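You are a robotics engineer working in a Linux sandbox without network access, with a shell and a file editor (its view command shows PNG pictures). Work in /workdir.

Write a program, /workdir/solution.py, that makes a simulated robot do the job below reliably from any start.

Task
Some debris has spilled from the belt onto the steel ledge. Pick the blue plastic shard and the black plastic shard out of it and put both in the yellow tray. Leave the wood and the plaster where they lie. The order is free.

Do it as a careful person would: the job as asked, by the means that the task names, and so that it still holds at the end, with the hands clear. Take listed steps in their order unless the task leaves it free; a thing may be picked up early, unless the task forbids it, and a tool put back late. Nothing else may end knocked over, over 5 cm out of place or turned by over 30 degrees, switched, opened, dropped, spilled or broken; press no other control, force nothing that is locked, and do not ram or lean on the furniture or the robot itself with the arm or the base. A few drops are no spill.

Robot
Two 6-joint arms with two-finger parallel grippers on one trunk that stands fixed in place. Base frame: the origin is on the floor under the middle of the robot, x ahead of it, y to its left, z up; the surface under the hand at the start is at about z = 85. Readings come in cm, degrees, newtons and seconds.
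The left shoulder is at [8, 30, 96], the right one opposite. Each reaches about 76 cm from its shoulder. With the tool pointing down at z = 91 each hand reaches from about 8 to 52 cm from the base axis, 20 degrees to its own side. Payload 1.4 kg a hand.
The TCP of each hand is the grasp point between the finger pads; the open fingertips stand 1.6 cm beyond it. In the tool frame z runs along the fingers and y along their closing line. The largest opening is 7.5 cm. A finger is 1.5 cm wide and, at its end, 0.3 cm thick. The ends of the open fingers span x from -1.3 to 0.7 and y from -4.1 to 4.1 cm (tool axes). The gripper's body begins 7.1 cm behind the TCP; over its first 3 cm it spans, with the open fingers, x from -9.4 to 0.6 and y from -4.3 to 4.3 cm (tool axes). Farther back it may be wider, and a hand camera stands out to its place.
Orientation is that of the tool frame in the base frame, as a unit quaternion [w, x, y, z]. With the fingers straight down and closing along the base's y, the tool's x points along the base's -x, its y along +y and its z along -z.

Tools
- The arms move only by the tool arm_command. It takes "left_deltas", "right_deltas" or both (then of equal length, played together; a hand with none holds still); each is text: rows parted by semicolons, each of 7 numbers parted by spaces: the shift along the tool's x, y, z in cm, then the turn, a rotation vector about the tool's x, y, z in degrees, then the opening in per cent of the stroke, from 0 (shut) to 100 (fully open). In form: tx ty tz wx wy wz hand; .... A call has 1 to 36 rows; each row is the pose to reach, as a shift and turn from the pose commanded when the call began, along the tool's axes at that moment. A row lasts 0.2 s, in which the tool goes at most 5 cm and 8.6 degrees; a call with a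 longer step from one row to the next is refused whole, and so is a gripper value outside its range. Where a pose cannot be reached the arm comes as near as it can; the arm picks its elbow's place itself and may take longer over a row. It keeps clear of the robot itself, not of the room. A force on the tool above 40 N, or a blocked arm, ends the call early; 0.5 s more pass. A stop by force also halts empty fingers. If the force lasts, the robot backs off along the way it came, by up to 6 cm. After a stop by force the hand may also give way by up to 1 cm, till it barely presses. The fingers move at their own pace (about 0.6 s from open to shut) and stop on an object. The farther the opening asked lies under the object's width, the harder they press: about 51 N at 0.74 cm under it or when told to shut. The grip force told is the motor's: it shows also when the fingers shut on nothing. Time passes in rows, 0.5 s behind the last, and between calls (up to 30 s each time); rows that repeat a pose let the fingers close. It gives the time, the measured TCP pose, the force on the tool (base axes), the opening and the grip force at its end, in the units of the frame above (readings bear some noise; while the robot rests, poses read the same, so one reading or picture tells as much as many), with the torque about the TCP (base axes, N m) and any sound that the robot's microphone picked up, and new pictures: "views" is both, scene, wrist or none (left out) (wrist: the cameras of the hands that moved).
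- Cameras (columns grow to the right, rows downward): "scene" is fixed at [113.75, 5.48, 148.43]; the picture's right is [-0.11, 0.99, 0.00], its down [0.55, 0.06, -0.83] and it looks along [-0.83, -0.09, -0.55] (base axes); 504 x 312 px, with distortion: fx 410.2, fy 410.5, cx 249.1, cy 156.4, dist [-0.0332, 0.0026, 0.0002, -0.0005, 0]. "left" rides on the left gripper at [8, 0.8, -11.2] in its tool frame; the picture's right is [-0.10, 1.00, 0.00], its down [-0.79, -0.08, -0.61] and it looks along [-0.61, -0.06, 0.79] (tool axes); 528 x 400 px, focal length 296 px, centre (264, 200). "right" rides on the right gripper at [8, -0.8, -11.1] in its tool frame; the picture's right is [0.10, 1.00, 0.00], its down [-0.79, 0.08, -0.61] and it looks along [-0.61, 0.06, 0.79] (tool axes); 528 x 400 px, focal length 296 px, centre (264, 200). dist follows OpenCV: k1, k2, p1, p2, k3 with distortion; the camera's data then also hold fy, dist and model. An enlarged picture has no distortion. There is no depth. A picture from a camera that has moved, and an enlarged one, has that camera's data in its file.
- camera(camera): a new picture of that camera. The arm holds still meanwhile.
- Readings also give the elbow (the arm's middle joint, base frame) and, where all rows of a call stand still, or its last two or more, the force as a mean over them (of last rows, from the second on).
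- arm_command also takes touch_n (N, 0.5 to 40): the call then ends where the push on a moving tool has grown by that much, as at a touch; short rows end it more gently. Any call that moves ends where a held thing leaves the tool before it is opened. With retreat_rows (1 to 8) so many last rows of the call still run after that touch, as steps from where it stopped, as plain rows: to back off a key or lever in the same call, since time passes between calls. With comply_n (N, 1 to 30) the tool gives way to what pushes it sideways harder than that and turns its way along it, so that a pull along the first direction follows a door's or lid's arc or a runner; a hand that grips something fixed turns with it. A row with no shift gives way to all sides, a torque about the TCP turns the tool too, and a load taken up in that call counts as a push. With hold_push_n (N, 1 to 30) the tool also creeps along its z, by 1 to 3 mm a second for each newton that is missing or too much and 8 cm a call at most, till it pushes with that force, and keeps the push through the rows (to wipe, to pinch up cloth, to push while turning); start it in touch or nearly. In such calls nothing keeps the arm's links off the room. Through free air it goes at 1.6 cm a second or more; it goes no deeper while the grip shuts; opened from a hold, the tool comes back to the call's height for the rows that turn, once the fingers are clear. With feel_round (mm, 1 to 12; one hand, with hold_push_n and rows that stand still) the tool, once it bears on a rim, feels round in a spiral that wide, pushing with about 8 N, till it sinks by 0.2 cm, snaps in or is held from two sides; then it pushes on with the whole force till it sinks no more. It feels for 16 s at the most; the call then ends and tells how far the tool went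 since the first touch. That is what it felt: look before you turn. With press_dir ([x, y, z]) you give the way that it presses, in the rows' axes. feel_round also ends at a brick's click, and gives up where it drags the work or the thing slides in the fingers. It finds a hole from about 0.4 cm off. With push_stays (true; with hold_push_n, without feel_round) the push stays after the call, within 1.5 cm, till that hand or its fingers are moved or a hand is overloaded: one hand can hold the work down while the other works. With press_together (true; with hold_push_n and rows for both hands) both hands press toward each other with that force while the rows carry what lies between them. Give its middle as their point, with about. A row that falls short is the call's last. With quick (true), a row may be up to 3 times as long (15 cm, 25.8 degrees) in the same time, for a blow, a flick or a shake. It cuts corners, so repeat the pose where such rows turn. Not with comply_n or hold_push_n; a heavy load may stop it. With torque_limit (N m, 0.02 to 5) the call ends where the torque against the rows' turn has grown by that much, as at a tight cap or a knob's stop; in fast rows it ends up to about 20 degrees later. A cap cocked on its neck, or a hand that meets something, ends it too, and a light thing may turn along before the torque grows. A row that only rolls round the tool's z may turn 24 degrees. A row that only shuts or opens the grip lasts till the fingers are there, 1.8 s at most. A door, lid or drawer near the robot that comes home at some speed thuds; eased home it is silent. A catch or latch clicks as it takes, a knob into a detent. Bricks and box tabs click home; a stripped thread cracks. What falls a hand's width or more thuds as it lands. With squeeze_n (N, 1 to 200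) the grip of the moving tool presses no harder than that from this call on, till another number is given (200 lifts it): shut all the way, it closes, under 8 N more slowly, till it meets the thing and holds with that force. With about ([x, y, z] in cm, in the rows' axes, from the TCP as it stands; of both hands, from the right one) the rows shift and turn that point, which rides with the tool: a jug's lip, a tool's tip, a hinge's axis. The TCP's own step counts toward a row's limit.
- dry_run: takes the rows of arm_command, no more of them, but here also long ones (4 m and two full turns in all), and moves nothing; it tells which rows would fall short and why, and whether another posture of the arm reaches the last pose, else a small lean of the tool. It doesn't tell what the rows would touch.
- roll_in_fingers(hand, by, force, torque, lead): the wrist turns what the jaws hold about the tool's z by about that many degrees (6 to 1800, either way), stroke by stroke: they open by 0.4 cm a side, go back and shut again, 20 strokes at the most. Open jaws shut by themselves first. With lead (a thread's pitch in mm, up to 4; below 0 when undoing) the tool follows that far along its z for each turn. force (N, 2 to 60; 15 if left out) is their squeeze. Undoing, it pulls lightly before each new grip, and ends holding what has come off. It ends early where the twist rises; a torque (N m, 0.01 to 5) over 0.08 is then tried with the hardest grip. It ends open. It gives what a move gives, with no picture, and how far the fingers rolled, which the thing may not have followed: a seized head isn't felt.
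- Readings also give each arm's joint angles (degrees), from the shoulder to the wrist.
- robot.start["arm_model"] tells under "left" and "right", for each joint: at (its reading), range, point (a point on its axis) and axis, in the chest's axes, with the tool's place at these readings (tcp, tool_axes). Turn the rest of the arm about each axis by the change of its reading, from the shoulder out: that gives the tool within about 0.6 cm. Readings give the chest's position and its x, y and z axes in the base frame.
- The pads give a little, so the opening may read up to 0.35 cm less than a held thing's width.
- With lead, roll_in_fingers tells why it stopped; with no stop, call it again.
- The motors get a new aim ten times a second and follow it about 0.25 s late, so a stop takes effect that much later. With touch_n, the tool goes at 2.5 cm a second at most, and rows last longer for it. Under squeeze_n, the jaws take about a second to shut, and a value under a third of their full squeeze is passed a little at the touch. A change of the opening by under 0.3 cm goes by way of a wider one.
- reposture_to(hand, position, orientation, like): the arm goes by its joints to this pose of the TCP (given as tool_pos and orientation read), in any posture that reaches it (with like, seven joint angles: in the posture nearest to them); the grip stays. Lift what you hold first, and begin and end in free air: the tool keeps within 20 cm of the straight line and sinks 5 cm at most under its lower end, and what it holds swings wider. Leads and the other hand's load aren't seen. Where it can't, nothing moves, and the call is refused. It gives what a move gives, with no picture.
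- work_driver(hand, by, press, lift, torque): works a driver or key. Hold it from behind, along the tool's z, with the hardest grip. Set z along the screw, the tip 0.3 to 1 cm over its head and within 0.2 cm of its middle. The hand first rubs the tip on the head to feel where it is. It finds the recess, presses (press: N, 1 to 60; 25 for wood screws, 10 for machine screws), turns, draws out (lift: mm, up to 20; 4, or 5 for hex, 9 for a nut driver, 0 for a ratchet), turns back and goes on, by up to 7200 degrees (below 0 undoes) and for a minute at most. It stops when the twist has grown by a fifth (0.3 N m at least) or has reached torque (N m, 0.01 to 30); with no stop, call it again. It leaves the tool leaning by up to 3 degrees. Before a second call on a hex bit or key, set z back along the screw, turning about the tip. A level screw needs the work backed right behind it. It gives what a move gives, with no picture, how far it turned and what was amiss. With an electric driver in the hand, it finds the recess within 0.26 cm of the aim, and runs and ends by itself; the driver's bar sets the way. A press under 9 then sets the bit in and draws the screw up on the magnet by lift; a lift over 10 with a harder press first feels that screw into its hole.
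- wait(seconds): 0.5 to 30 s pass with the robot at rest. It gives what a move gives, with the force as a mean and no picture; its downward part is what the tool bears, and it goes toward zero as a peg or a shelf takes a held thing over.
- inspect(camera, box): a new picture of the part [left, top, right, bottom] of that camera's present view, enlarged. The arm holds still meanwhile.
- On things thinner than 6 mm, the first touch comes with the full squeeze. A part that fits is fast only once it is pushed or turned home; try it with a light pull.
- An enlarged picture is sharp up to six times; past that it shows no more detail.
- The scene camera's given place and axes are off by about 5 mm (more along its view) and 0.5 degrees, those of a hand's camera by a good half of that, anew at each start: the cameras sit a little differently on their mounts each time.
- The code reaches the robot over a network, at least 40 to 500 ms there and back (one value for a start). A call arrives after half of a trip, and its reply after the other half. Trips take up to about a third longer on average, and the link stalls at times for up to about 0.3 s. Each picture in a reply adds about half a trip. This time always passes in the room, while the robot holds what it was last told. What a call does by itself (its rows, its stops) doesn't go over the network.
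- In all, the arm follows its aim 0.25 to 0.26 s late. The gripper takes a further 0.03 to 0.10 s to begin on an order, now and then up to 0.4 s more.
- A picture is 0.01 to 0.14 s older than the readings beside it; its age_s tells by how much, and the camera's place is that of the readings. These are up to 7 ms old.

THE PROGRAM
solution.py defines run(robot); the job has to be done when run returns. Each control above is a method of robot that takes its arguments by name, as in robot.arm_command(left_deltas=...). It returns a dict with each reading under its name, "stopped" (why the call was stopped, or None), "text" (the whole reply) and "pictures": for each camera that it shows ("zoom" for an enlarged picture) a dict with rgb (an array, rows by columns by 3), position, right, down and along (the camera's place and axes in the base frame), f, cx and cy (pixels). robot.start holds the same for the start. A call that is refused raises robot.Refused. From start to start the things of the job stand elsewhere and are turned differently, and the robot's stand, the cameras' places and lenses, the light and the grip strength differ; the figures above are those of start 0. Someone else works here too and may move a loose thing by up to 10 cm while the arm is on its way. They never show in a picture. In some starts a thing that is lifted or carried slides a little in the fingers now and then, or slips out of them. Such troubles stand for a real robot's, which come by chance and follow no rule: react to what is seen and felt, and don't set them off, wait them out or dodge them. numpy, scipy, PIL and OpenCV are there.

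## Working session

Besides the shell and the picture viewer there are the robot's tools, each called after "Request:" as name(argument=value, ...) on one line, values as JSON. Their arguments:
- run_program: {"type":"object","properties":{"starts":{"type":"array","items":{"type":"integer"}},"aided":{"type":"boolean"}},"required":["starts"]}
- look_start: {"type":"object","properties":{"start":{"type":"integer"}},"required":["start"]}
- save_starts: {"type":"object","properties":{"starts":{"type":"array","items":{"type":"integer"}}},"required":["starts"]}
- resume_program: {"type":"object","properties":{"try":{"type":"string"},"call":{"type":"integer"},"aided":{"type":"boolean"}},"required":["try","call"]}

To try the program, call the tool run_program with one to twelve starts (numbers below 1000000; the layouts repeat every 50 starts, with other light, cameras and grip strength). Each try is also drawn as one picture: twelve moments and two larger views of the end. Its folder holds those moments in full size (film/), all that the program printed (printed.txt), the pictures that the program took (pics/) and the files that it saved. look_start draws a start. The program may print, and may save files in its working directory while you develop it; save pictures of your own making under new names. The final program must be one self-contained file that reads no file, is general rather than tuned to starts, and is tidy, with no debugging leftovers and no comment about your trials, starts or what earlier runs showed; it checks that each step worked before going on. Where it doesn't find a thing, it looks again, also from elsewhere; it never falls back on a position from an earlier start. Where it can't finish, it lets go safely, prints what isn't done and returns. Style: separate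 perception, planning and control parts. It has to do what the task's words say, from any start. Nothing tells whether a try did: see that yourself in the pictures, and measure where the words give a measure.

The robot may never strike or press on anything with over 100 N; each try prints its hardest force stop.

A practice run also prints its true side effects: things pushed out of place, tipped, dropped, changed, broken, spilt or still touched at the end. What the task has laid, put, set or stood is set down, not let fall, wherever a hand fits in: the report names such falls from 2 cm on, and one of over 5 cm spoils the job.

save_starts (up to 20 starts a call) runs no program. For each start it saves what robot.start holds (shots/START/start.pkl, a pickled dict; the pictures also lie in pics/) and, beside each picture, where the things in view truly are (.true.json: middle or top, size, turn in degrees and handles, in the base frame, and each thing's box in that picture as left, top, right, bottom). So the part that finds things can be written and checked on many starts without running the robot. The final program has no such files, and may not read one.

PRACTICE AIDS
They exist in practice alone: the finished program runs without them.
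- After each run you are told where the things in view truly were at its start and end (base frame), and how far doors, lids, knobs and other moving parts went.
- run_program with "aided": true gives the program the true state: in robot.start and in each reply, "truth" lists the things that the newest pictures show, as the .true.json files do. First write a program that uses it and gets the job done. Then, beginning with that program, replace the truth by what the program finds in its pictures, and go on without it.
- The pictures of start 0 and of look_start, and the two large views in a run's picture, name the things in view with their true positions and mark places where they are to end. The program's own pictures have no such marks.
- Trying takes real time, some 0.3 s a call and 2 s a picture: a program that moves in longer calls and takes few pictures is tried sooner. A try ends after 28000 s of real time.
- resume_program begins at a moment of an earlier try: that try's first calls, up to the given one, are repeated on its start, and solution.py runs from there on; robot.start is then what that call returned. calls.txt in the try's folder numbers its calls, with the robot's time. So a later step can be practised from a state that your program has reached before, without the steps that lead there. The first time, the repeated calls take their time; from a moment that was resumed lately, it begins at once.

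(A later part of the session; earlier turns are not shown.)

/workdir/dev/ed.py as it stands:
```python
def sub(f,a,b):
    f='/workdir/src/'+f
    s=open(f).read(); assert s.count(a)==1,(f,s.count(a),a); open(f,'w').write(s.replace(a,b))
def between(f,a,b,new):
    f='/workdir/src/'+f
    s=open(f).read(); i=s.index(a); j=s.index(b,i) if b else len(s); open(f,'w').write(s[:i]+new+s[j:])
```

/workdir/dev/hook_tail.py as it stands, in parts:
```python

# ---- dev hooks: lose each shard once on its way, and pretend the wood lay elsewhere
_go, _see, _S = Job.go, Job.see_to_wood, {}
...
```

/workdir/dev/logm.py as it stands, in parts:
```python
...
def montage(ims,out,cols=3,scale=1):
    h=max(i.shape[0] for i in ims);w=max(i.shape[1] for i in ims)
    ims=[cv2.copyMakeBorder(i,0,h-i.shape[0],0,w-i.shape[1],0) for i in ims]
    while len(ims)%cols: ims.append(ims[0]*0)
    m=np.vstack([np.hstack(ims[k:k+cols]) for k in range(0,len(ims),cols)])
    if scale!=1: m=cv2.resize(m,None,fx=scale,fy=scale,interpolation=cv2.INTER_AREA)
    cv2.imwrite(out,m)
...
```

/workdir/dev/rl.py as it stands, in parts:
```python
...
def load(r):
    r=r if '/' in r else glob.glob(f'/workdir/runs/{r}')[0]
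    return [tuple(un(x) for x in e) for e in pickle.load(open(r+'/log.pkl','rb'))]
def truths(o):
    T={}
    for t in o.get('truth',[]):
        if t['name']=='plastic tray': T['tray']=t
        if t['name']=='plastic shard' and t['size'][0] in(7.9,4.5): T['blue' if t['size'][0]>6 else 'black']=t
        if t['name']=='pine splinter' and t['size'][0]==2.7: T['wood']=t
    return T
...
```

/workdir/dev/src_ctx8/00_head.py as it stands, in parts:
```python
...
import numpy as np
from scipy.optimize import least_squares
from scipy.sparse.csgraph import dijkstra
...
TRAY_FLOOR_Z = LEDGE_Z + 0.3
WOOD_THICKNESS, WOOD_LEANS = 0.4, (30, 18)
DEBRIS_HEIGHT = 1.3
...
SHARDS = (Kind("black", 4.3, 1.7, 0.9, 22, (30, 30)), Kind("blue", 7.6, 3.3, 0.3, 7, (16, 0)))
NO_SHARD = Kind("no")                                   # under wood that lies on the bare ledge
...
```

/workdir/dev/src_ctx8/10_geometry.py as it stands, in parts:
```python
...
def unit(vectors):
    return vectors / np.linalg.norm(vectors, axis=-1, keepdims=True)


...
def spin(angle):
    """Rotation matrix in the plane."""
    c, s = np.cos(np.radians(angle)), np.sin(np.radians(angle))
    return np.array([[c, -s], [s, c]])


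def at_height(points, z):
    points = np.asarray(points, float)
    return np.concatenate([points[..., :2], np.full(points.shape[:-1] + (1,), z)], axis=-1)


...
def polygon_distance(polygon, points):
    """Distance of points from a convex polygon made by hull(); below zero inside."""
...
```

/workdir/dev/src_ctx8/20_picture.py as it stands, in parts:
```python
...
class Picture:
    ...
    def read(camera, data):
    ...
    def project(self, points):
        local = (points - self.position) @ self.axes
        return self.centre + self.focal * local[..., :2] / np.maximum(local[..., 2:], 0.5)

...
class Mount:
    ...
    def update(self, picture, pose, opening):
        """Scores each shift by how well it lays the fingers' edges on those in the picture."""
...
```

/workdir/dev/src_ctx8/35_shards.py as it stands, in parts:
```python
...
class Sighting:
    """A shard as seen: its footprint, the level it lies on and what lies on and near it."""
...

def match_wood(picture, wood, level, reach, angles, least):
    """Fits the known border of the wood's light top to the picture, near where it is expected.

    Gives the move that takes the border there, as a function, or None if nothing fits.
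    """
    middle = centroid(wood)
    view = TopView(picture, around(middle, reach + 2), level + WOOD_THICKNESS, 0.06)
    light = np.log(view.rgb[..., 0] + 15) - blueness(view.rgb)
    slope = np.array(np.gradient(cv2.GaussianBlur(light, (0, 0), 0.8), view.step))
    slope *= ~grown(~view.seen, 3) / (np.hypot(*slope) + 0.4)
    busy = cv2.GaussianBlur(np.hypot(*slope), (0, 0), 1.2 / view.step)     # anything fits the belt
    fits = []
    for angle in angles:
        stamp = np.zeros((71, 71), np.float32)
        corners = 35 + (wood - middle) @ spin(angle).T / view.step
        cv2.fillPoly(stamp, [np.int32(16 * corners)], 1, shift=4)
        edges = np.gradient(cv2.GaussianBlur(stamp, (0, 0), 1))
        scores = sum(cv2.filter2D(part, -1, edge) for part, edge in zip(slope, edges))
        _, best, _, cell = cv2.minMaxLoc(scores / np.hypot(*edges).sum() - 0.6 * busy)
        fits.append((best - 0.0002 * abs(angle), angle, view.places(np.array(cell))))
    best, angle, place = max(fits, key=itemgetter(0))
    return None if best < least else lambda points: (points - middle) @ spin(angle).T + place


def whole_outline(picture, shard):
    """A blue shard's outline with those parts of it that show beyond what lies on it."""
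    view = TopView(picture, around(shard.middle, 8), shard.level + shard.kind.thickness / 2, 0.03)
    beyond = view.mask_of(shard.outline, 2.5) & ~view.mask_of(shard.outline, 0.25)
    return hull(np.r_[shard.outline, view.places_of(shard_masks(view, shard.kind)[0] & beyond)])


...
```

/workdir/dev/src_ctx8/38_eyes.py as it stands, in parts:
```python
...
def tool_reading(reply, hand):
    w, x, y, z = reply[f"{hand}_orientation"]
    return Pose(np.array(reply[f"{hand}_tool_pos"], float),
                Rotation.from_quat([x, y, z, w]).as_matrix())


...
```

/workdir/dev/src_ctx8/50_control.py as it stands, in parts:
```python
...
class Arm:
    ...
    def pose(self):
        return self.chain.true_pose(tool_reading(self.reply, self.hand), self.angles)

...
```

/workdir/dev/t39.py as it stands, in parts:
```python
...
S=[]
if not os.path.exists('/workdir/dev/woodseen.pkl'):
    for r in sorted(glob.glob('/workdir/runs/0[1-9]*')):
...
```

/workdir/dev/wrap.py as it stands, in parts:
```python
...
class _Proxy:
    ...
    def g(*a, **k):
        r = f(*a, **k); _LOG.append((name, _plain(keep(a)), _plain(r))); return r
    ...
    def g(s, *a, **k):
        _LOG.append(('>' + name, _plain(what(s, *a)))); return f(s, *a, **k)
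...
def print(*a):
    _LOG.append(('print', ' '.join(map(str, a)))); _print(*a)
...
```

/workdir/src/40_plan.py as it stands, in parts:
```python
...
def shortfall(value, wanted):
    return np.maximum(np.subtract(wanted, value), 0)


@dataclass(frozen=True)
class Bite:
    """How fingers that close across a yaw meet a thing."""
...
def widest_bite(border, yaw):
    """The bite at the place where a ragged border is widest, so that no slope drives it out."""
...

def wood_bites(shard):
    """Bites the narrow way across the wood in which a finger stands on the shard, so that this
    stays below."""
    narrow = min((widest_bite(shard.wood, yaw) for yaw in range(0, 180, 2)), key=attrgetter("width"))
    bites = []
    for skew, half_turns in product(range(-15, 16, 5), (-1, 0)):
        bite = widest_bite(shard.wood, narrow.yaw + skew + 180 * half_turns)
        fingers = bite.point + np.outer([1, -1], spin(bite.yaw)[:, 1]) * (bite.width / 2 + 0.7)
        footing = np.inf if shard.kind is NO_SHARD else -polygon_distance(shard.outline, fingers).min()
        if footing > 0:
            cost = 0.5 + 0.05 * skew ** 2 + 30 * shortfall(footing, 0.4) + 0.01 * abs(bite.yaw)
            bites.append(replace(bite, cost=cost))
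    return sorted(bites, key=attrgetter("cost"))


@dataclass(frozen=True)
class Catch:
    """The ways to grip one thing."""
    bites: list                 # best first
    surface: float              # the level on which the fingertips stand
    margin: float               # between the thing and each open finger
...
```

View /workdir/dev/m1.png

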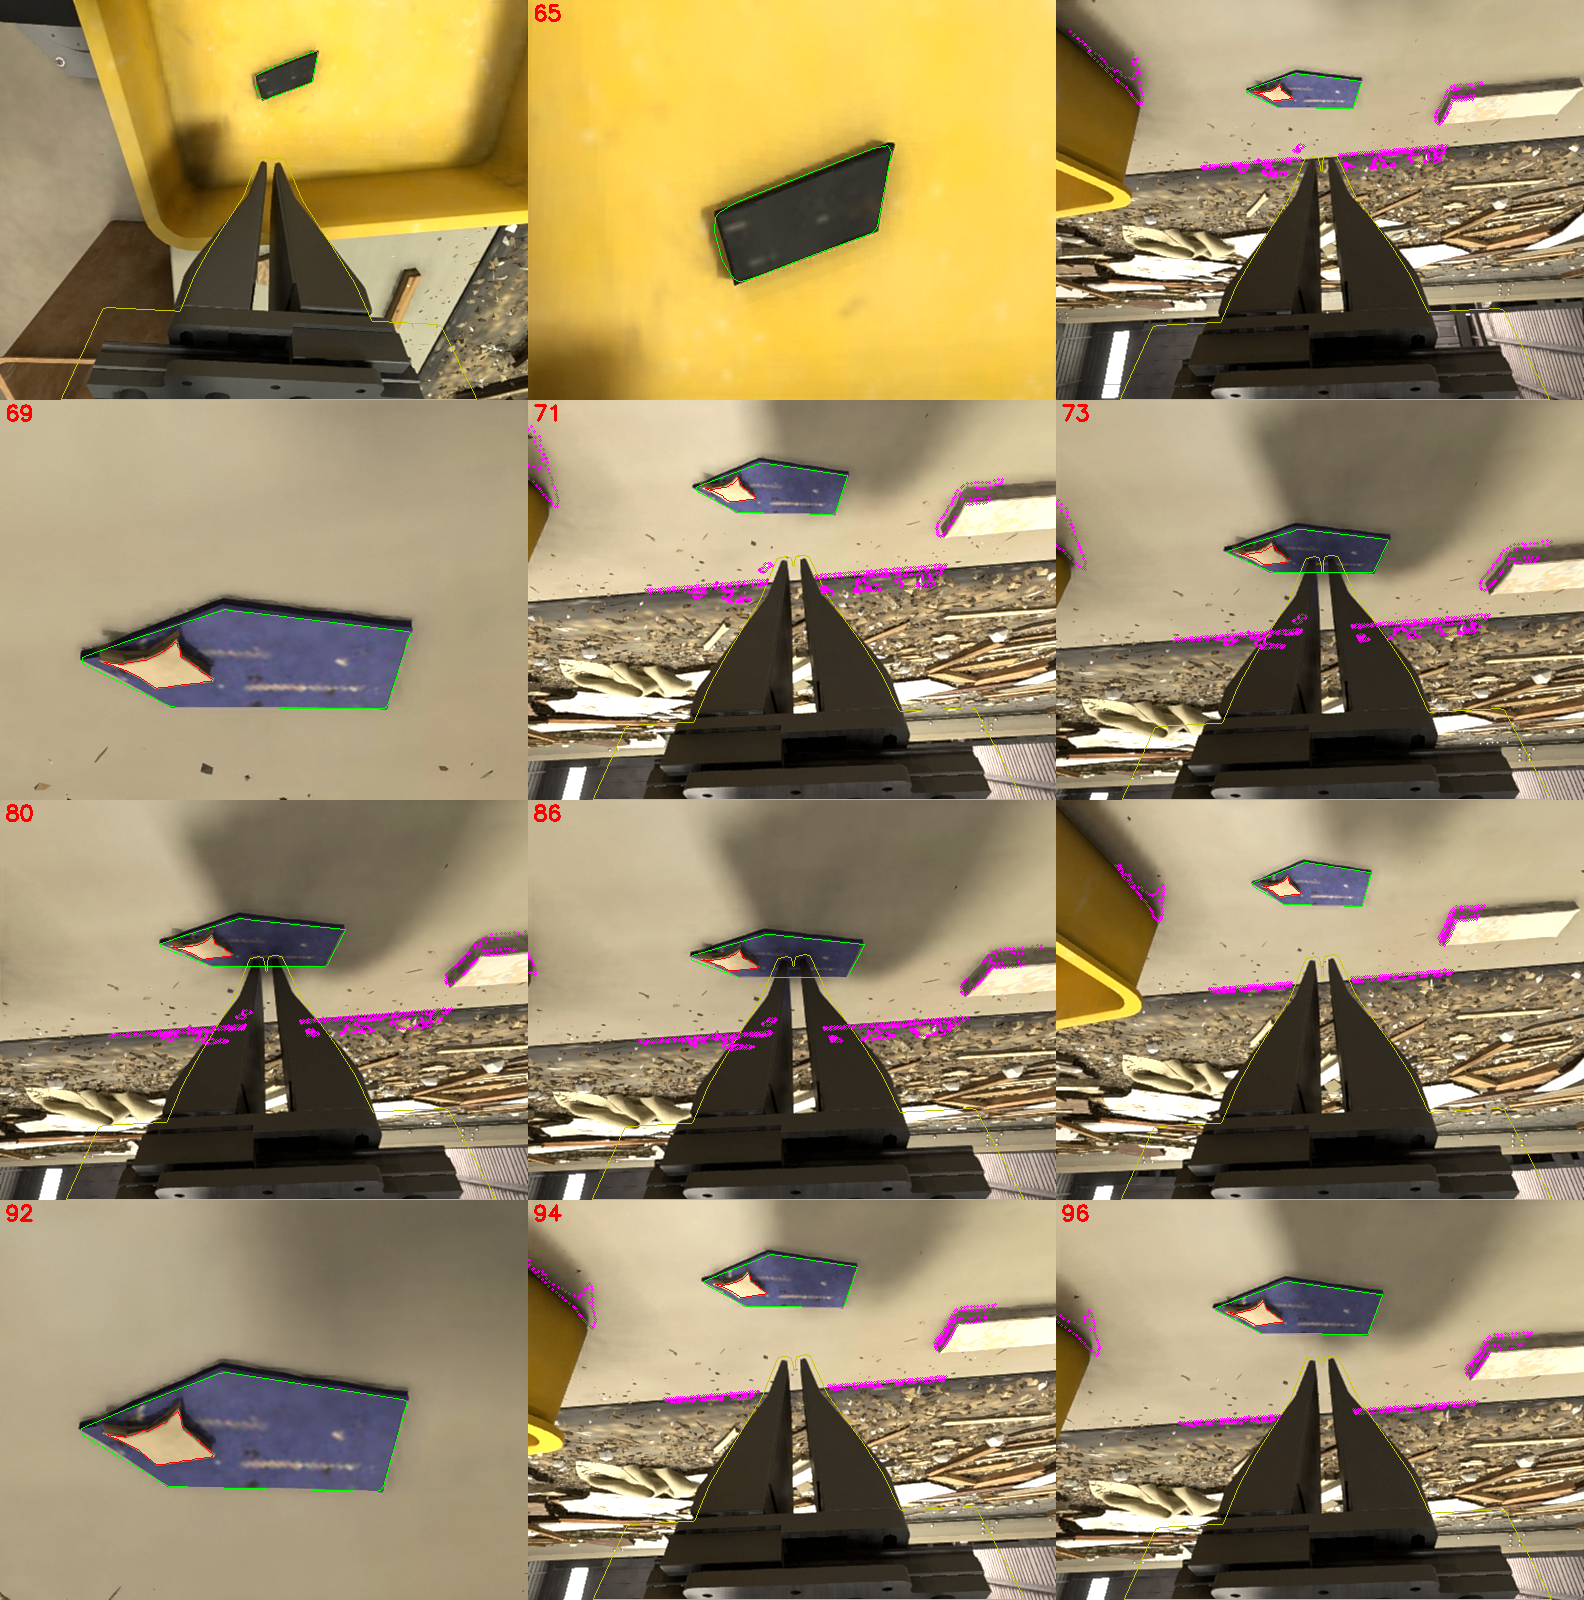

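```bash
cd /workdir; python3 dev/rl.py 031_start36 94 121 | cut -c1-200; cat > dev/t40.py <<'EOF'
# all slides: lag at start, achieved motion, wood creep
__name__='y'; exec(open('/workdir/dev/rl.py').read())
import os
for r in sorted(glob.glob('/workdir/runs/0[1-9]*')):
    name=r.split('/')[-1]
    if not os.path.exists(r+'/log.pkl') or name<sys.argv[1]: continue
    try: L=load(r)
    except Exception as x: continue
    T={}; g=None; rec=[]
    for e in L:
        if e[0]=='>home_in': h,sh,g=e[1][:3]; rec=[]
        if e[0]=='>play': h,aim,err=e[1]
        if e[0]=='call' and 'left_width' in e[3]:
            T.update(truths(e[3]))
            if g is not None and g.slide is not None and g.on_top and sh.kind.colour in T:
                rd=tool_reading(e[3],h); rec.append((e[1],rd.tip-aim.tip,rd.tip,dict(T),e[3][h+'_force'][2]))
                if 'lift' in e[1]:
                    a,b,c,d=rec[-4:]; k=sh.kind.colour; u=unit(g.slide)
                    mv=lambda x,y,k:(np.array(y[3][k]['centre'][:2])-x[3][k]['centre'][:2])
                    pitch=np.degrees(np.arcsin(-g.pose.axes[2,0]))
                    s=f"{name:13}{e[4]:4} {k:5} p{pitch:3.0f} len{np.linalg.norm(g.slide):.1f} lag{a[1][2]:5.2f}>{b[1][2]:5.2f} F{a[4]:4.1f}>{b[4]:4.1f} tip{(c[2]-b[2])[:2]@u:4.1f}+{(d[2]-c[2])[:2]@u:4.1f} shard{mv(b,c,k)@u:4.1f}+{mv(c,d,k)@u:4.1f}"
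                    if sh.wood is not None: s+=f" wood{mv(b,c,'wood')@u:4.1f}+{mv(c,d,'wood')@u:4.1f}"
                    print(s); g=None
EOF
python3 dev/t40.py 024
```

```text
94 257s play<rest<track l tip [59.56 29.36 89.61] lag [-0.2  -0.07  0.81] [ 0.1 -0.8 -0. ] w 0.59 F 1.4    blue[58.8, 29.1, 85.1]-98 tray[52.0, 0.0, 88.7]100 black[49.9, -9.1, 85.8]-152 wood[58.3, 27.
   refind (array([-0.07,  0.23]), 0.1)
95 261s play<glide<hop l tip [59.79 29.88 87.57] lag [-0.09  0.16  0.27] [ 0.  -0.3  0. ] w 0.59 F 1.7   
96 262s play<rest<track l tip [59.79 29.87 87.57] lag [-0.09  0.15  0.27] [ 0.  -0.3  0. ] w 0.59 F 0.8   
   refind (array([ 0.01, -0.09]), 0.2)
97 265s play<glide<hop l tip [59.75 29.53 87.05] lag [-0.03  0.1  -0.25] [-0.1  0.4 -0.2] w 0.59 F 1.3   
98 266s play<glide<shift l tip [59.61 29.51 85.49] lag [-0.17  0.08 -0.46] [-0.1  0.7 -0.2] w 0.59 F -0.8   
99 267s play<glide<shift l tip [59.71 29.52 85.48] lag [-0.07  0.09 -0.12] [-0.1  0.4 -0.2] w 0.59 F 1.5    blue[58.9, 29.1, 85.1]-98 wood[58.4, 27.2, 85.5]-104
100 268s play<glide<shift l tip [59.74 29.53 85.45] lag [-0.04  0.1   0.2 ] [-0.1  0.4 -0.2] w 0.59 F 3.9   
101 269s play<rest<track l tip [59.74 29.53 85.46] lag [-0.04  0.1   0.21] [-0.1  0.4 -0.2] w 0.59 F 2.5   
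   refind (array([0.  , 0.05]), -0.0)
102 271s play<glide<shift l tip [59.82 29.56 85.42] lag [0.04 0.13 0.87] [-0.2 -0.1 -0.2] w 0.59 F 5.3    blue[59.0, 29.1, 85.1]-98 wood[58.5, 27.2, 85.5]-104
103 273s play<glide<shift l tip [57.77 30.34 85.49] lag [ 1.44 -0.34  0.94] [-0.1 -2.8  0.1] w 0.59 F 2.3    blue[57.6, 29.5, 85.1]-97 wood[57.3, 27.6, 85.5]-103
104 276s play<glide<shift l tip [56.26 30.47 88.61] lag [-0.07 -0.21 -0.88] [-0.2  0.9  0.1] w 0.59 F -2.2    blue[57.2, 29.5, 85.1]-97 wood[56.9, 27.6, 85.5]-103
105 278s play<follow<go l tip [55.18 30.23 93.62] lag [0.15 0.13 0.43] [-0.2 -0.9  0. ] w 0.59 F -2.6   
106 279s play<rest<look_from l tip [55.19 30.23 93.62] lag [0.16 0.13 0.43] [-0.2 -0.9  0. ] w 0.59 F -1.8   
   study blue (array([57.43, 29.41]), array([7.6, 3.2]), 2.0, True)
   GRASP [57.72 29.91 85.3 ] y-0p24 op 0.5 SLIDE[-3.3 -0. ] cost 14.7 state [51.7 -0.2 99.9  2.4  1.2  0.2  0.1 -0.4 -0.3 -0.9 -0.8 -0.5 -0.   0.  -0. ]
108 296s play<follow<go l tip [57.81 29.91 89.22] lag [0.09 0.   0.43] [ 0.1 -0.4  0.2] w 0.59 F 0.7   
109 297s play<rest<track l tip [57.81 29.91 89.21] lag [0.09 0.   0.42] [ 0.1 -0.4  0.2] w 0.59 F 1.7   
   refind (array([-0.17,  0.5 ]), 0.2)
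110 300s play<glide<hop l tip [57.46 30.59 87.71] lag [0.01 0.19 0.41] [ 0.  -0.5 -0.3] w 0.59 F 1.7   
111 301s play<rest<track l tip [57.46 30.59 87.71] lag [0.01 0.19 0.41] [ 0.  -0.5 -0.3] w 0.59 F 1.1   
   refind (array([-0.04, -0.02]), -0.1)
112 305s play<glide<hop l tip [57.54 30.34 88.04] lag [0.04 0.13 0.74] [ 0.  -0.6 -0.1] w 0.59 F 2.2   
113 307s play<glide<shift l tip [57.64 30.24 85.82] lag [0.14 0.04 0.85] [-0.1 -0.8 -0.2] w 0.59 F 1.9   
114 308s play<glide<shift l tip [57.63 30.25 85.45] lag [0.13 0.05 0.83] [-0.1 -0.8 -0.2] w 0.59 F 2.5   
115 309s play<glide<shift l tip [57.69 30.29 85.39] lag [0.2  0.08 1.12] [ 0.1 -0.9 -0.2] w 0.59 F 3.5    wood[57.0, 27.6, 85.5]-103
116 310s play<glide<shift l tip [57.8  30.29 85.41] lag [0.3  0.09 1.49] [-0.1 -1.1 -0.2] w 0.59 F 5.6    blue[57.3, 29.5, 85.1]-97
117 311s play<rest<track l tip [57.81 30.29 85.41] lag [0.31 0.09 1.49] [-0.1 -1.1 -0.2] w 0.59 F 4.6    wood[57.1, 27.6, 85.5]-103
   refind (array([-0.08,  0.06]), -0.0)
118 312s play<glide<shift l tip [57.96 30.33 85.34] lag [0.47 0.12 2.12] [ 0.1 -1.5 -0.2] w 0.59 F 8.0    blue[57.5, 29.5, 85.1]-97 wood[57.2, 27.6, 85.5]-103
119 315s play<glide<shift l tip [57.02 30.31 85.45] lag [2.86 0.1  2.24] [ 0.2 -6.4 -0.1] w 0.59 F 3.3    blue[56.8, 29.5, 85.1]-96 wood[56.5, 27.7, 85.5]-103
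120 317s play<glide<shift l tip [54.04 30.29 88.55] lag [-0.13  0.08 -0.91] [ 0.   1.  -0.1] w 0.59 F -3.3    blue[55.3, 29.5, 85.1]-95 wood[55.3, 27.7, 85.5]-101
121 320s play<follow<go l tip [53.37 30.23 93.54] lag [-0.01  0.28  0.34] [ 0.1 -0.7  0.2] w 0.59 F -1.8   
```

```bash
cd /workdir; cat > dev/t41.py <<'EOF'
__name__='y'; exec(open('/workdir/dev/rl.py').read())
S=pickle.load(open('/workdir/dev/woodseen.pkl','rb'))
im=np.full((700,1100,3),255,np.uint8); rng=np.random.default_rng(0)
for name,w,o,t in S:
    if t is None: continue
    rel=np.arange(-60,121,2); W=[widest_bite(w,r+t['yaw']).width for r in rel]
    cv2.polylines(im,[np.int32(np.c_[(rel+60)*6,700-(np.array(W)-1)*330])],False,tuple(map(int,rng.integers(0,220,3))),1)
for r in range(-60,121,10): cv2.putText(im,str(r),((r+60)*6,695),0,.45,(0,0,0))
for v in np.arange(1.2,3.1,.2): cv2.putText(im,f'{v:.1f}',(1070,int(700-(v-1)*330)),0,.45,(0,0,0))
name,w,o,t=S[-5]; ims=[]
for r in (-40,-30,-20,18,60,70,80,90,100,110,120):
    b=widest_bite(w,r+t['yaw']); q=np.full((100,100,3),255,np.uint8); K=28
    cv2.polylines(q,[np.int32(50+K*((w-b.point)@spin(b.yaw))*[1,-1])],True,(0,0,255),1)
    for x in(-.55,.55): cv2.line(q,(int(50+K*x),12),(int(50+K*x),95),(0,0,0),1)
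    cv2.putText(q,str(r),(2,12),0,.4,(0,0,0)); ims.append(q)
cv2.imwrite('/workdir/dev/m1.png',np.r_[im,np.concatenate(ims,1)])
EOF
python3 dev/t41.py
```

```text
(no output)
```

View /workdir/dev/m1.png

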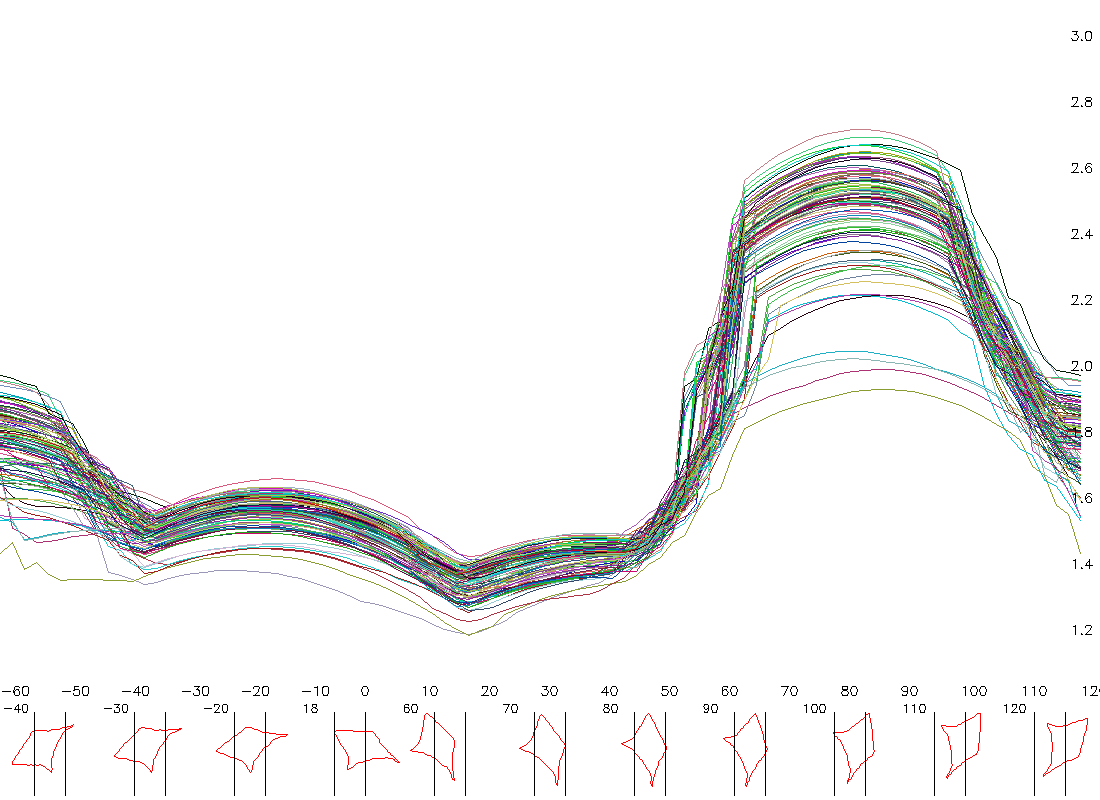

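```bash
cd /workdir; cat > /tmp/e1.py <<'EOF'
exec(open('/workdir/dev/ed.py').read())
between('40_plan.py','def wood_bites(shard):','@dataclass(frozen=True)\nclass Catch','''def wood_bites(shard):
    """Bites the narrow ways across the wood, in which a finger stands on the shard so that this
    stays below."""
    widths = np.array([widest_bite(shard.wood, yaw).width for yaw in range(180)])
    extra = widths - widths.min()
    ways = np.flatnonzero((widths == minimum_filter1d(widths, 41, mode="wrap")) & (extra < 0.25))
    bites = []
    for way, back, skew in product(ways, (0, 180), range(-15, 16, 5)):
        bite = widest_bite(shard.wood, way - back + skew)
        fingers = bite.point + np.outer([1, -1], spin(bite.yaw)[:, 1]) * (bite.width / 2 + 0.7)
        footing = -polygon_distance(shard.outline, fingers).min()
        if shard.kind is NO_SHARD:
            footing = np.inf
        if footing > 0:
            cost = 35 * extra[way] + 0.05 * skew ** 2 + 30 * shortfall(footing, 0.4)
            bites.append(replace(bite, skew=abs(skew), cost=cost + 0.01 * abs(bite.yaw)))
    return sorted(bites, key=attrgetter("cost"))


''')
sub('00_head.py','from scipy.optimize','from scipy.ndimage import minimum_filter1d\nfrom scipy.optimize')
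sub('00_head.py','WOOD_LEANS = 0.4, (30, 18)','WOOD_LEANS = 0.4, (30, 10)')
EOF
python3 /tmp/e1.py; grep -n "scipy" src/*.py
cat > dev/t42.py <<'EOF'
__name__='y'; exec(open('/workdir/dev/rl.py').read())
S=pickle.load(open('/workdir/dev/woodseen.pkl','rb')); t0=time.time()
for name,w,o,t in S:
    if t is None: continue
    B=wood_bites(Sighting(SHARDS[1],o,85,wood=w))
    print(name[:3]+name[9:],[(round((b.yaw-t['yaw']+90)%180-90),round(b.cost,1)) for b in B if b.skew==0 and b.yaw>=0],end='; ')
print(time.time()-t0)
EOF
python3 dev/t42.py
```

```text
src/00_head.py:19:from scipy.ndimage import minimum_filter1d
src/00_head.py:20:from scipy.optimize import least_squares
src/00_head.py:21:from scipy.sparse.csgraph import dijkstra
src/00_head.py:22:from scipy.spatial.transform import Rotation
018106 [(20, 0.0), (-32, 17.8)]; 018107 [(19, 0.4), (-33, 18.1)]; 018113 [(18, 1.4), (-34, 15.7)]; 01851 [(19, 0.1), (-34, 17.1)]; 01852 [(19, 0.2), (-35, 17.0)]; 01853 [(16, 1.1), (-35, 15.5)]; 01854 [(18, 1.1), (-35, 17.3)]; 01859 [(17, 0.6), (-34, 16.6)]; 01859 [(18, 0.6), (-32, 15.5)]; 01859 [(18, 0.5), (-33, 9.2)]; 01861 [(18, 0.7), (-34, 14.7)]; 01862 [(18, 0.2), (-34, 16.9)]; 01862 [(18, 0.2), (-35, 15.5)]; 01862 [(17, 0.2), (-33, 12.9)]; 01864 [(18, 1.5)]; 01869 [(17, 1.1), (-35, 16.3)]; 024107 [(18, 0.4), (-34, 18.2)]; 024107 [(19, 0.4), (-34, 13.6)]; 02450 [(18, 1.4), (-35, 17.5)]; 02450 [(18, 1.4), (-33, 5.9)]; 02452 [(18, 0.2), (-36, 16.2)]; 02452 [(18, 0.1), (-34, 10.9)]; 02453 [(17, 1.1), (-35, 14.8)]; 02455 [(18, 0.4), (-33, 17.2)]; 02455 [(17, 0.4), (-36, 15.3)]; 02455 [(16, 0.4), (-35, 14.2)]; 02459 [(17, 0.6), (-32, 16.3)]; 02459 [(18, 0.6), (-33, 12.3)]; 02460 [(19, 1.3), (-33, 15.2)]; 02460 [(18, 1.3), (-36, 12.3)]; 02463 [(19, 1.4), (-34, 14.5)]; 02465 [(18, 0.5),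 (-38, 16.3)]; 02465 [(17, 0.4), (-33, 16.0)]; 02465 [(16, 0.4), (-34, 9.7)]; 02466 [(17, 1.0), (-33, 18.1)]; 02466 [(17, 1.0), (-34, 16.4)]; 02466 [(17, 1.0), (-34, 13.7)]; 02466 [(18, 0.9), (-33, 8.0)]; 02467 [(18, 0.1), (-34, 18.1)]; 02468 [(17, 1.0), (-36, 15.7)]; 025101 [(19, 0.1), (47, 1.9), (-34, 16.1)]; 025103 [(17, 1.1), (-35, 14.2)]; 025104 [(18, 1.1), (-30, 17.3)]; 025111 [(18, 0.7), (-35, 15.0)]; 025114 [(18, 1.5), (-33, 16.7)]; 025119 [(16, 1.1), (-36, 17.2)]; 02722 [(20, 0.1), (-35, 15.3)]; 02722 [(20, 0.1), (-33, 14.8)]; 02722 [(21, 0.1), (-34, 17.1)]; 02722 [(19, 0.1), (-34, 16.5)]; 02723 [(18, 1.2), (-36, 16.9)]; 02725 [(17, 1.8)]; 02725 [(18, 1.7), (-35, 14.7)]; 02725 [(18, 1.7), (-35, 14.4)]; 02725 [(17, 1.7), (-37, 6.6)]; 02728 [(17, 1.1), (-55, 5.1)]; 02728 [(16, 1.0), (-35, 12.0)]; 028125 [(18, 1.8), (-37, 15.7)]; 028125 [(17, 1.8)]; 028125 [(18, 1.8), (-35, 15.3)]; 028125 [(18, 1.8), (-36, 12.2)]; 028125 [(18, 2.4), (-39, 10.4)]; 02822 [(20, 0.1), (-34, 15.8)]; 02825 [(17, 1.8)]; 02825 [(18, 1.8), (-36, 15.7)]; 02825 [(18, 1.8), (-36, 13.6)]; 02825 [(18, 1.8), (-36, 17.1)]; 02825 [(18, 1.8), (-35, 17.2)]; 02828 [(17, 1.1), (-56, 4.8)]; 02828 [(16, 1.0), (-36, 11.5)]; 02828 [(16, 1.0), (-36, 9.6)]; 02828 [(15, 1.0), (-36, 12.3)]; 02828 [(16, 1.1), (-36, 8.7)]; 02875 [(17, 1.8), (-37, 15.7)]; 02875 [(17, 1.8), (-36, 16.4)]; 02875 [(17, 1.8), (-36, 15.5)]; 02875 [(17, 1.8), (-36, 12.7)]; 02875 [(17, 1.8), (-36, 10.6)]; 02875 [(17, 1.8), (-36, 13.6)]; 02875 [(17, 1.8), (-36, 17.0)]; 02875 [(18, 1.8), (-35, 11.8)]; 02878 [(19, 1.1)]; 02878 [(17, 1.1), (-34, 14.5)]; 02878 [(17, 1.1), (-35, 6.1)]; 02878 [(16, 1.1), (-36, 6.7)]; 02878 [(16, 1.1), (-35, 8.2)]; 029128 [(17, 1.1)]; 029128 [(18, 1.1), (-34, 16.5)]; 029128 [(18, 1.0), (-35, 5.4)]; 029128 [(17,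 1.0), (-35, 5.6)]; 029128 [(17, 1.0), (-35, 4.0)]; 02928 [(17, 1.1), (-56, 4.4)]; 02928 [(17, 1.1), (-35, 11.8)]; 02928 [(17, 1.1), (-35, 7.3)]; 02928 [(16, 1.1), (-35, 11.7)]; 02928 [(17, 4.5), (-36, 5.6)]; 02954 [(18, 1.1), (-35, 14.7)]; 02954 [(19, 1.1), (-34, 18.1)]; 02962 [(17, 0.2), (-34, 16.7)]; 02962 [(18, 0.2), (-35, 18.8)]; 02962 [(19, 0.3), (-34, 15.8)]; 02968 [(17, 1.0), (-37, 15.3)]; 03135 [(16, 0.5), (-34, 17.9)]; 03136 [(17, 0.9), (-35, 13.1)]; 03136 [(17, 0.9), (-34, 16.9)]; 03136 [(16, 3.6), (-36, 11.6)]; 03136 [(-36, 5.7), (16, 10.5)]; 7.068970203399658
```

```bash
cd /workdir; cat > /tmp/e1.py <<'EOF'
exec(open('/workdir/dev/ed.py').read())
between('40_plan.py','def wood_bites(shard):','@dataclass(frozen=True)\nclass Catch','''def wood_bites(shard):
    """Bites across the wood, best the narrowest way, in which a finger stands on the shard so
    that this stays below."""
    widths = np.array([widest_bite(shard.wood, yaw).width for yaw in range(180)])
    extra = widths - widths.min()
    ways = np.flatnonzero((widths == minimum_filter1d(widths, 71, mode="wrap")) & (extra < 0.25))
    bites = []
    for way, back, skew in product(ways, (0, 180), range(-15, 16, 5)):
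        bite = widest_bite(shard.wood, way - back + skew)
        fingers = bite.point + np.outer([1, -1], spin(bite.yaw)[:, 1]) * (bite.width / 2 + 0.7)
        footing = -polygon_distance(shard.outline, fingers).min()
        if shard.kind is NO_SHARD:
            footing = np.inf
        if footing > 0 and abs(bite.yaw) <= 150:
            cost = 7 * (extra[way] > 0) + 0.05 * skew ** 2 + 30 * shortfall(footing, 0.4)
            bites.append(replace(bite, skew=abs(skew), cost=cost + 0.01 * abs(bite.yaw)))
    return sorted(bites, key=attrgetter("cost"))


''')
EOF
python3 /tmp/e1.py; python3 dev/t42.py | tr ';' '\n' | grep -E "47|-5[0-9]|03136|^ [0-9.]+$"; ls runs/030_start36/pics | wc -l; cat runs/030_start36/printed.txt; grep -n "" runs/030_start36/calls.txt | tail -70 | cut -c1-140
```

```text
 02728 [(17, 1.1), (-55, 9.7)]
 02828 [(17, 1.1), (-56, 8.7)]
 02928 [(17, 1.1), (-56, 9.2)]
 03136 [(17, 0.9), (-35, 16.3)]
 03136 [(17, 0.9), (-34, 19.4)]
 03136 [(16, 3.6), (-36, 13.7)]
 03136 [(-36, 7.4), (16, 10.5)]
 7.441450834274292
204
blue shard: the fingers hold nothing
wood: it is no longer where it was
wood: it is no longer where it was
wood: it is no longer where it was
the black shard lies in the tray
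the blue shard lies in the tray
not done: the wood that lay on a shard was not seen back at its place
173:173 412.0 s arm_command
174:174 413.6 s arm_command
175:175 415.6 s arm_command
176:176 422.0 s arm_command
177:177 430.3 s arm_command
178:178 431.2 s arm_command
179:179 432.3 s inspect
180:180 441.2 s arm_command
181:181 442.9 s arm_command
182:182 443.8 s arm_command
183:183 444.7 s inspect
184:184 451.5 s arm_command
185:185 455.9 s arm_command
186:186 456.8 s arm_command
187:187 465.1 s arm_command
188:188 466.0 s arm_command
189:189 469.5 s arm_command
190:190 470.4 s arm_command
191:191 472.5 s arm_command
192:192 476.6 s arm_command
193:193 477.6 s arm_command
194:194 484.9 s arm_command
195:195 485.9 s arm_command
196:196 489.3 s arm_command
197:197 490.2 s arm_command
198:198 493.3 s arm_command
199:199 496.4 s arm_command
200:200 497.9 s arm_command
201:201 499.1 s arm_command
202:202 500.2 s arm_command
203:203 501.3 s arm_command
204:204 502.4 s arm_command
205:205 503.3 s arm_command
206:206 506.2 s arm_command
207:207 511.5 s arm_command
208:208 513.0 s arm_command
209:209 514.1 s arm_command
210:210 515.2 s arm_command
211:211 517.1 s arm_command
212:212 519.4 s arm_command
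213:213 522.2 s arm_command
214:214 523.1 s arm_command
215:215 529.9 s arm_command
216:216 530.8 s arm_command
217:217 534.2 s arm_command
218:218 535.1 s arm_command
219:219 538.2 s arm_command
220:220 541.3 s arm_command
221:221 544.4 s arm_command
222:222 545.8 s arm_command
223:223 546.9 s arm_command
224:224 548.0 s arm_command
225:225 549.2 s arm_command
226:226 550.1 s arm_command
227:227 552.3 s arm_command
228:228 555.0 s arm_command
229:229 555.9 s arm_command
230:230 562.8 s arm_command
231:231 563.7 s arm_command
232:232 567.2 s arm_command
233:233 568.1 s arm_command
234:234 571.1 s arm_command
235:235 574.2 s arm_command
236:236 575.5 s arm_command
237:237 576.6 s arm_command
238:238 577.8 s arm_command
239:239 578.9 s arm_command
240:240 579.8 s arm_command
241:241 582.0 s arm_command
242:242 586.9 s arm_command
```

```bash
cd /workdir; cat dev/fresh_tail.py; cat dev/mp.py; ls runs/030_start36/pics | grep png | tail -32 | tr '\n' ' '; cat > dev/t43.py <<'EOF'
# scores of the bare wood refinds
__name__='y'; exec(open('/workdir/dev/rl.py').read())
import os,inspect
src=open('/workdir/src/35_shards.py').read(); a=src.index('def match_wood'); b=src.index('def whole_outline')
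exec(src[a:b].replace('def match_wood','def mw').replace('return None if best < least else lambda points: (points - middle) @ spin(angle).T + place','return best,angle,place-middle'))
ims=[]
for r in sorted(glob.glob('/workdir/runs/0[2-9]*')):
    name=r.split('/')[-1]
    if not os.path.exists(r+'/log.pkl') or name<sys.argv[1]: continue
    L=load(r)
    for e in L:
        if e[0]=='call': n=e[4]
        if e[0]=='refind' and e[1][1].kind is NO_SHARD:
            p,sh=e[1]; best,ang,d=mw(p,sh.wood,sh.level,0.5,range(-9,10,3),0)
            other=max(mw(p,sh.wood+np.array(o),sh.level,0.5,range(-9,10,3),0)[0] for o in [(5.5,0),(-5.5,0),(0,5.5),(0,-5.5)])
            print(name,n,round(best,2),ang,d.round(2),'elsewhere',round(other,2))
            q=np.int32(p.project(at_height(sh.middle,sh.level+.4))); im=cv2.copyMakeBorder(p.rgb[...,::-1].copy(),50,50,50,50,0)[q[1]:q[1]+100,q[0]:q[0]+100]; im=cv2.resize(im,None,fx=1.7,fy=1.7)
            cv2.putText(im,f'{name[9:]} {n} {best:.2f}',(2,12),0,.45,(0,0,255)); ims.append(im)
montage(ims,'/workdir/dev/m1.png',9)
EOF
python3 dev/t43.py 025
```

```text
# start a fresh Job from a resumed moment, with the wood's home taken from the log
_C = {'Pose': Pose, 'Picture': Picture, 'Sighting': Sighting, 'Kind': Kind}
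def _un(v):
    if isinstance(v, dict) and '_c' in v: return _C[v['_c']](**{k: _un(x) for k, x in v.items() if k != '_c'}) if v['_c'] in _C else v
    return [_un(x) for x in v] if isinstance(v, list) else v
class _Fresh:
    def __init__(s, r, L):
        s._r = r; s.Refused = r.Refused; o = r.start
        o = r.arm_command(views='both', **{h + '_deltas': f"0 0 0 0 0 0 {min(100, o[h + '_width'] / .075):.1f}" for h in SIDES})
        s.start = {**L[0][3], **o}
    def __getattr__(s, n): return getattr(s._r, n)
_run2, _init = run, Job.__init__
def run(robot):
    L = _pickle.load(open('/workdir/runs/%s/log.pkl' % _RUN, 'rb'))
    p, z, s0 = _un(next(e for e in L if e[0] == 'study' and e[2]['wood'] is not None)[1])
    def init(s, r):
        _init(s, r); s.wood_home = study(p, z, find_shards(p, SHARDS[1], around(s0.middle, 15), 85, .05)[0]).wood
        if _N: s.confirmed = set(SHARDS)
    Job.__init__ = init
    _run2(_Fresh(robot, L))
import sys,cv2,glob,numpy as np
sys.path.insert(0,'/workdir/dev'); from logm import montage
ims=[]
for n in sys.argv[2:]:
    for f in sorted(glob.glob(f'/workdir/runs/{sys.argv[1]}/pics/{int(n):03}_*.png')):
        if 'scene' in f: continue
        im=cv2.imread(f); im=np.uint8(np.clip(cv2.resize(im,(528,400))*1.3,0,255)); cv2.putText(im,f.split('/')[-1][:-4],(5,20),0,.7,(0,0,255),2); ims.append(im)
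montage(ims,'/workdir/dev/m1.png',3)
185_left.png 195_left.png 195_scene.png 205_right.png 205_scene.png 206_zoom.png 209_right.png 209_scene.png 210_zoom.png 213_left.png 213_scene.png 215_left.png 215_scene.png 217_left.png 220_left.png 220_scene.png 222_left.png 222_scene.png 224_left.png 232_left.png 242_left.png 242_scene.png 244_left.png 244_scene.png 246_left.png 254_left.png 257_left.png 257_scene.png 259_left.png 259_scene.png 261_left.png 268_left.png 025_start101 140 0.46 3 [-0.46  0.02] elsewhere 0.04
025_start101 142 0.37 0 [ 0.02 -0.16] elsewhere 0.06
025_start101 151 0.45 0 [-0.1   0.02] elsewhere 0.04
025_start101 163 0.48 0 [-0.04  0.08] elsewhere 0.11
025_start101 165 0.49 0 [-0.04 -0.1 ] elsewhere 0.13
025_start101 170 0.49 0 [ 0.02 -0.04] elsewhere 0.07
025_start101 181 0.5 3 [0.08 0.08] elsewhere 0.09
025_start101 183 0.5 0 [-0.04  0.02] elsewhere 0.08
025_start101 187 0.51 3 [-0.04 -0.1 ] elsewhere 0.08
025_start103 147 0.45 0 [0.26 0.08] elsewhere 0.04
025_start103 149 0.48 0 [ 0.08 -0.1 ] elsewhere 0.07
025_start103 154 0.49 0 [0.02 0.14] elsewhere 0.07
025_start111 155 0.47 3 [ 0.2 -0.1] elsewhere 0.02
025_start111 157 0.34 0 [-0.04  0.02] elsewhere 0.02
025_start111 163 0.23 0 [0.08 0.08] elsewhere 0.05
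025_start114 106 0.45 0 [-0.04 -0.04] elsewhere 0.02
025_start114 108 0.46 3 [ 0.02 -0.16] elsewhere 0.02
025_start114 114 0.49 0 [-0.16  0.14] elsewhere 0.03
025_start114 120 0.44 -3 [-0.04 -0.1 ] elsewhere 0.02
025_start119 149 0.48 0 [0.2  0.38] elsewhere 0.06
025_start119 151 0.45 3 [-0.04  0.02] elsewhere 0.08
025_start119 156 0.5 0 [ 0.02 -0.04] elsewhere 0.12
025_start119 166 0.51 3 [0.08 0.38] elsewhere 0.04
025_start119 168 0.53 -3 [0.08 0.02] elsewhere 0.04
025_start119 173 0.53 0 [ 0.02 -0.1 ] elsewhere 0.08
025_start119 183 0.52 0 [0.02 0.32] elsewhere 0.06
025_start119 185 0.53 0 [0.02 0.02] elsewhere 0.08
025_start119 190 0.51 0 [ 0.02 -0.1 ] elsewhere 0.1
025_start119 201 0.53 -3 [0.08 0.32] elsewhere 0.08
025_start119 203 0.54 0 [0.02 0.02] elsewhere 0.07
025_start119 209 0.52 0 [ 0.02 -0.04] elsewhere 0.1
031_start36 182 0.5 -3 [0.02 0.02] elsewhere 0.07
031_start36 184 0.52 3 [-0.04 -0.1 ] elsewhere 0.08
031_start36 190 0.53 0 [ 0.02 -0.1 ] elsewhere 0.04
```

View /workdir/dev/m1.png

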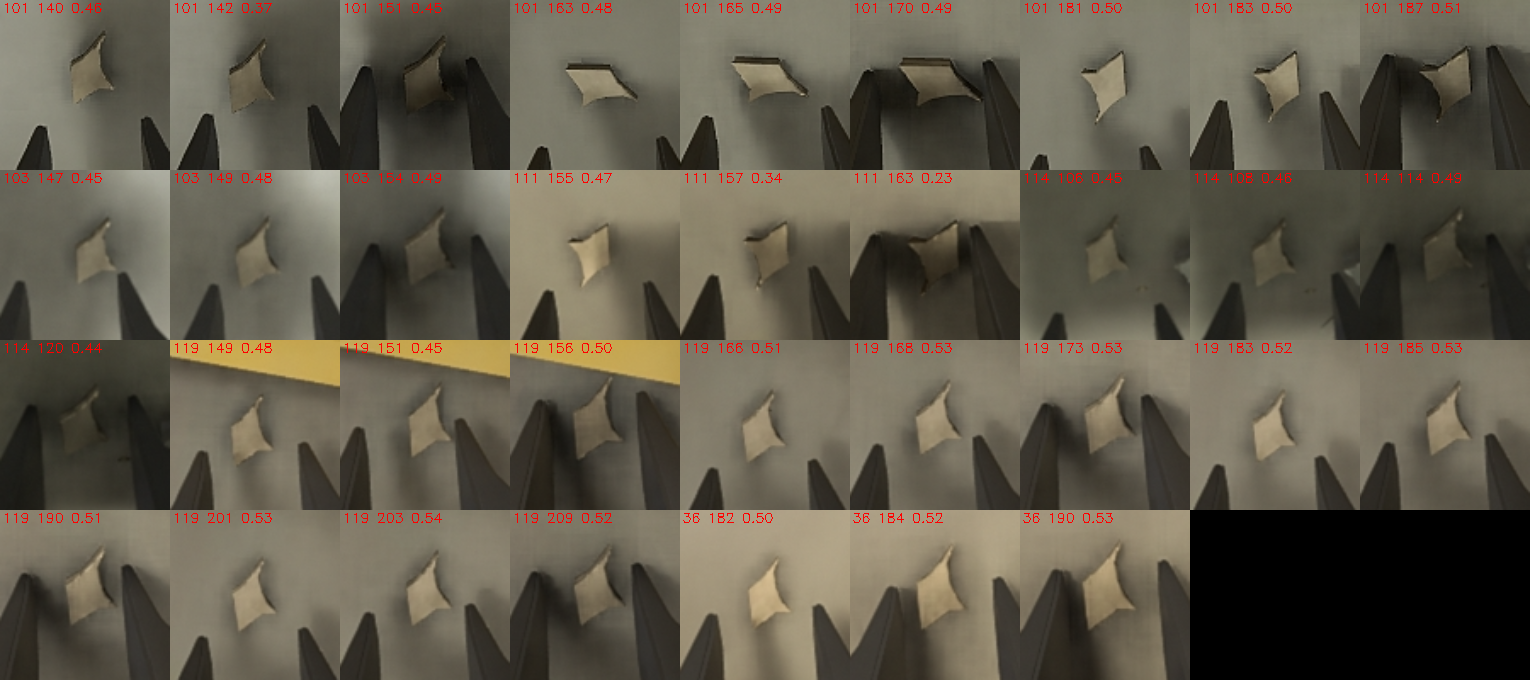

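```bash
cd /workdir; python3 dev/mp.py 030_start36 222 224 232 246 254 268; cat runs/030_start36/pics/232_left.json
```

```text
{"position": [46.17, 32.65, 94.9], "right": [0.4332, 0.9005, 0.0382], "down": [0.4723, -0.2629, 0.8414], "along": [0.7676, -0.3464, -0.5392], "f": 296.3, "cx": 264.0, "cy": 200.0, "age_s": 0.041}
```

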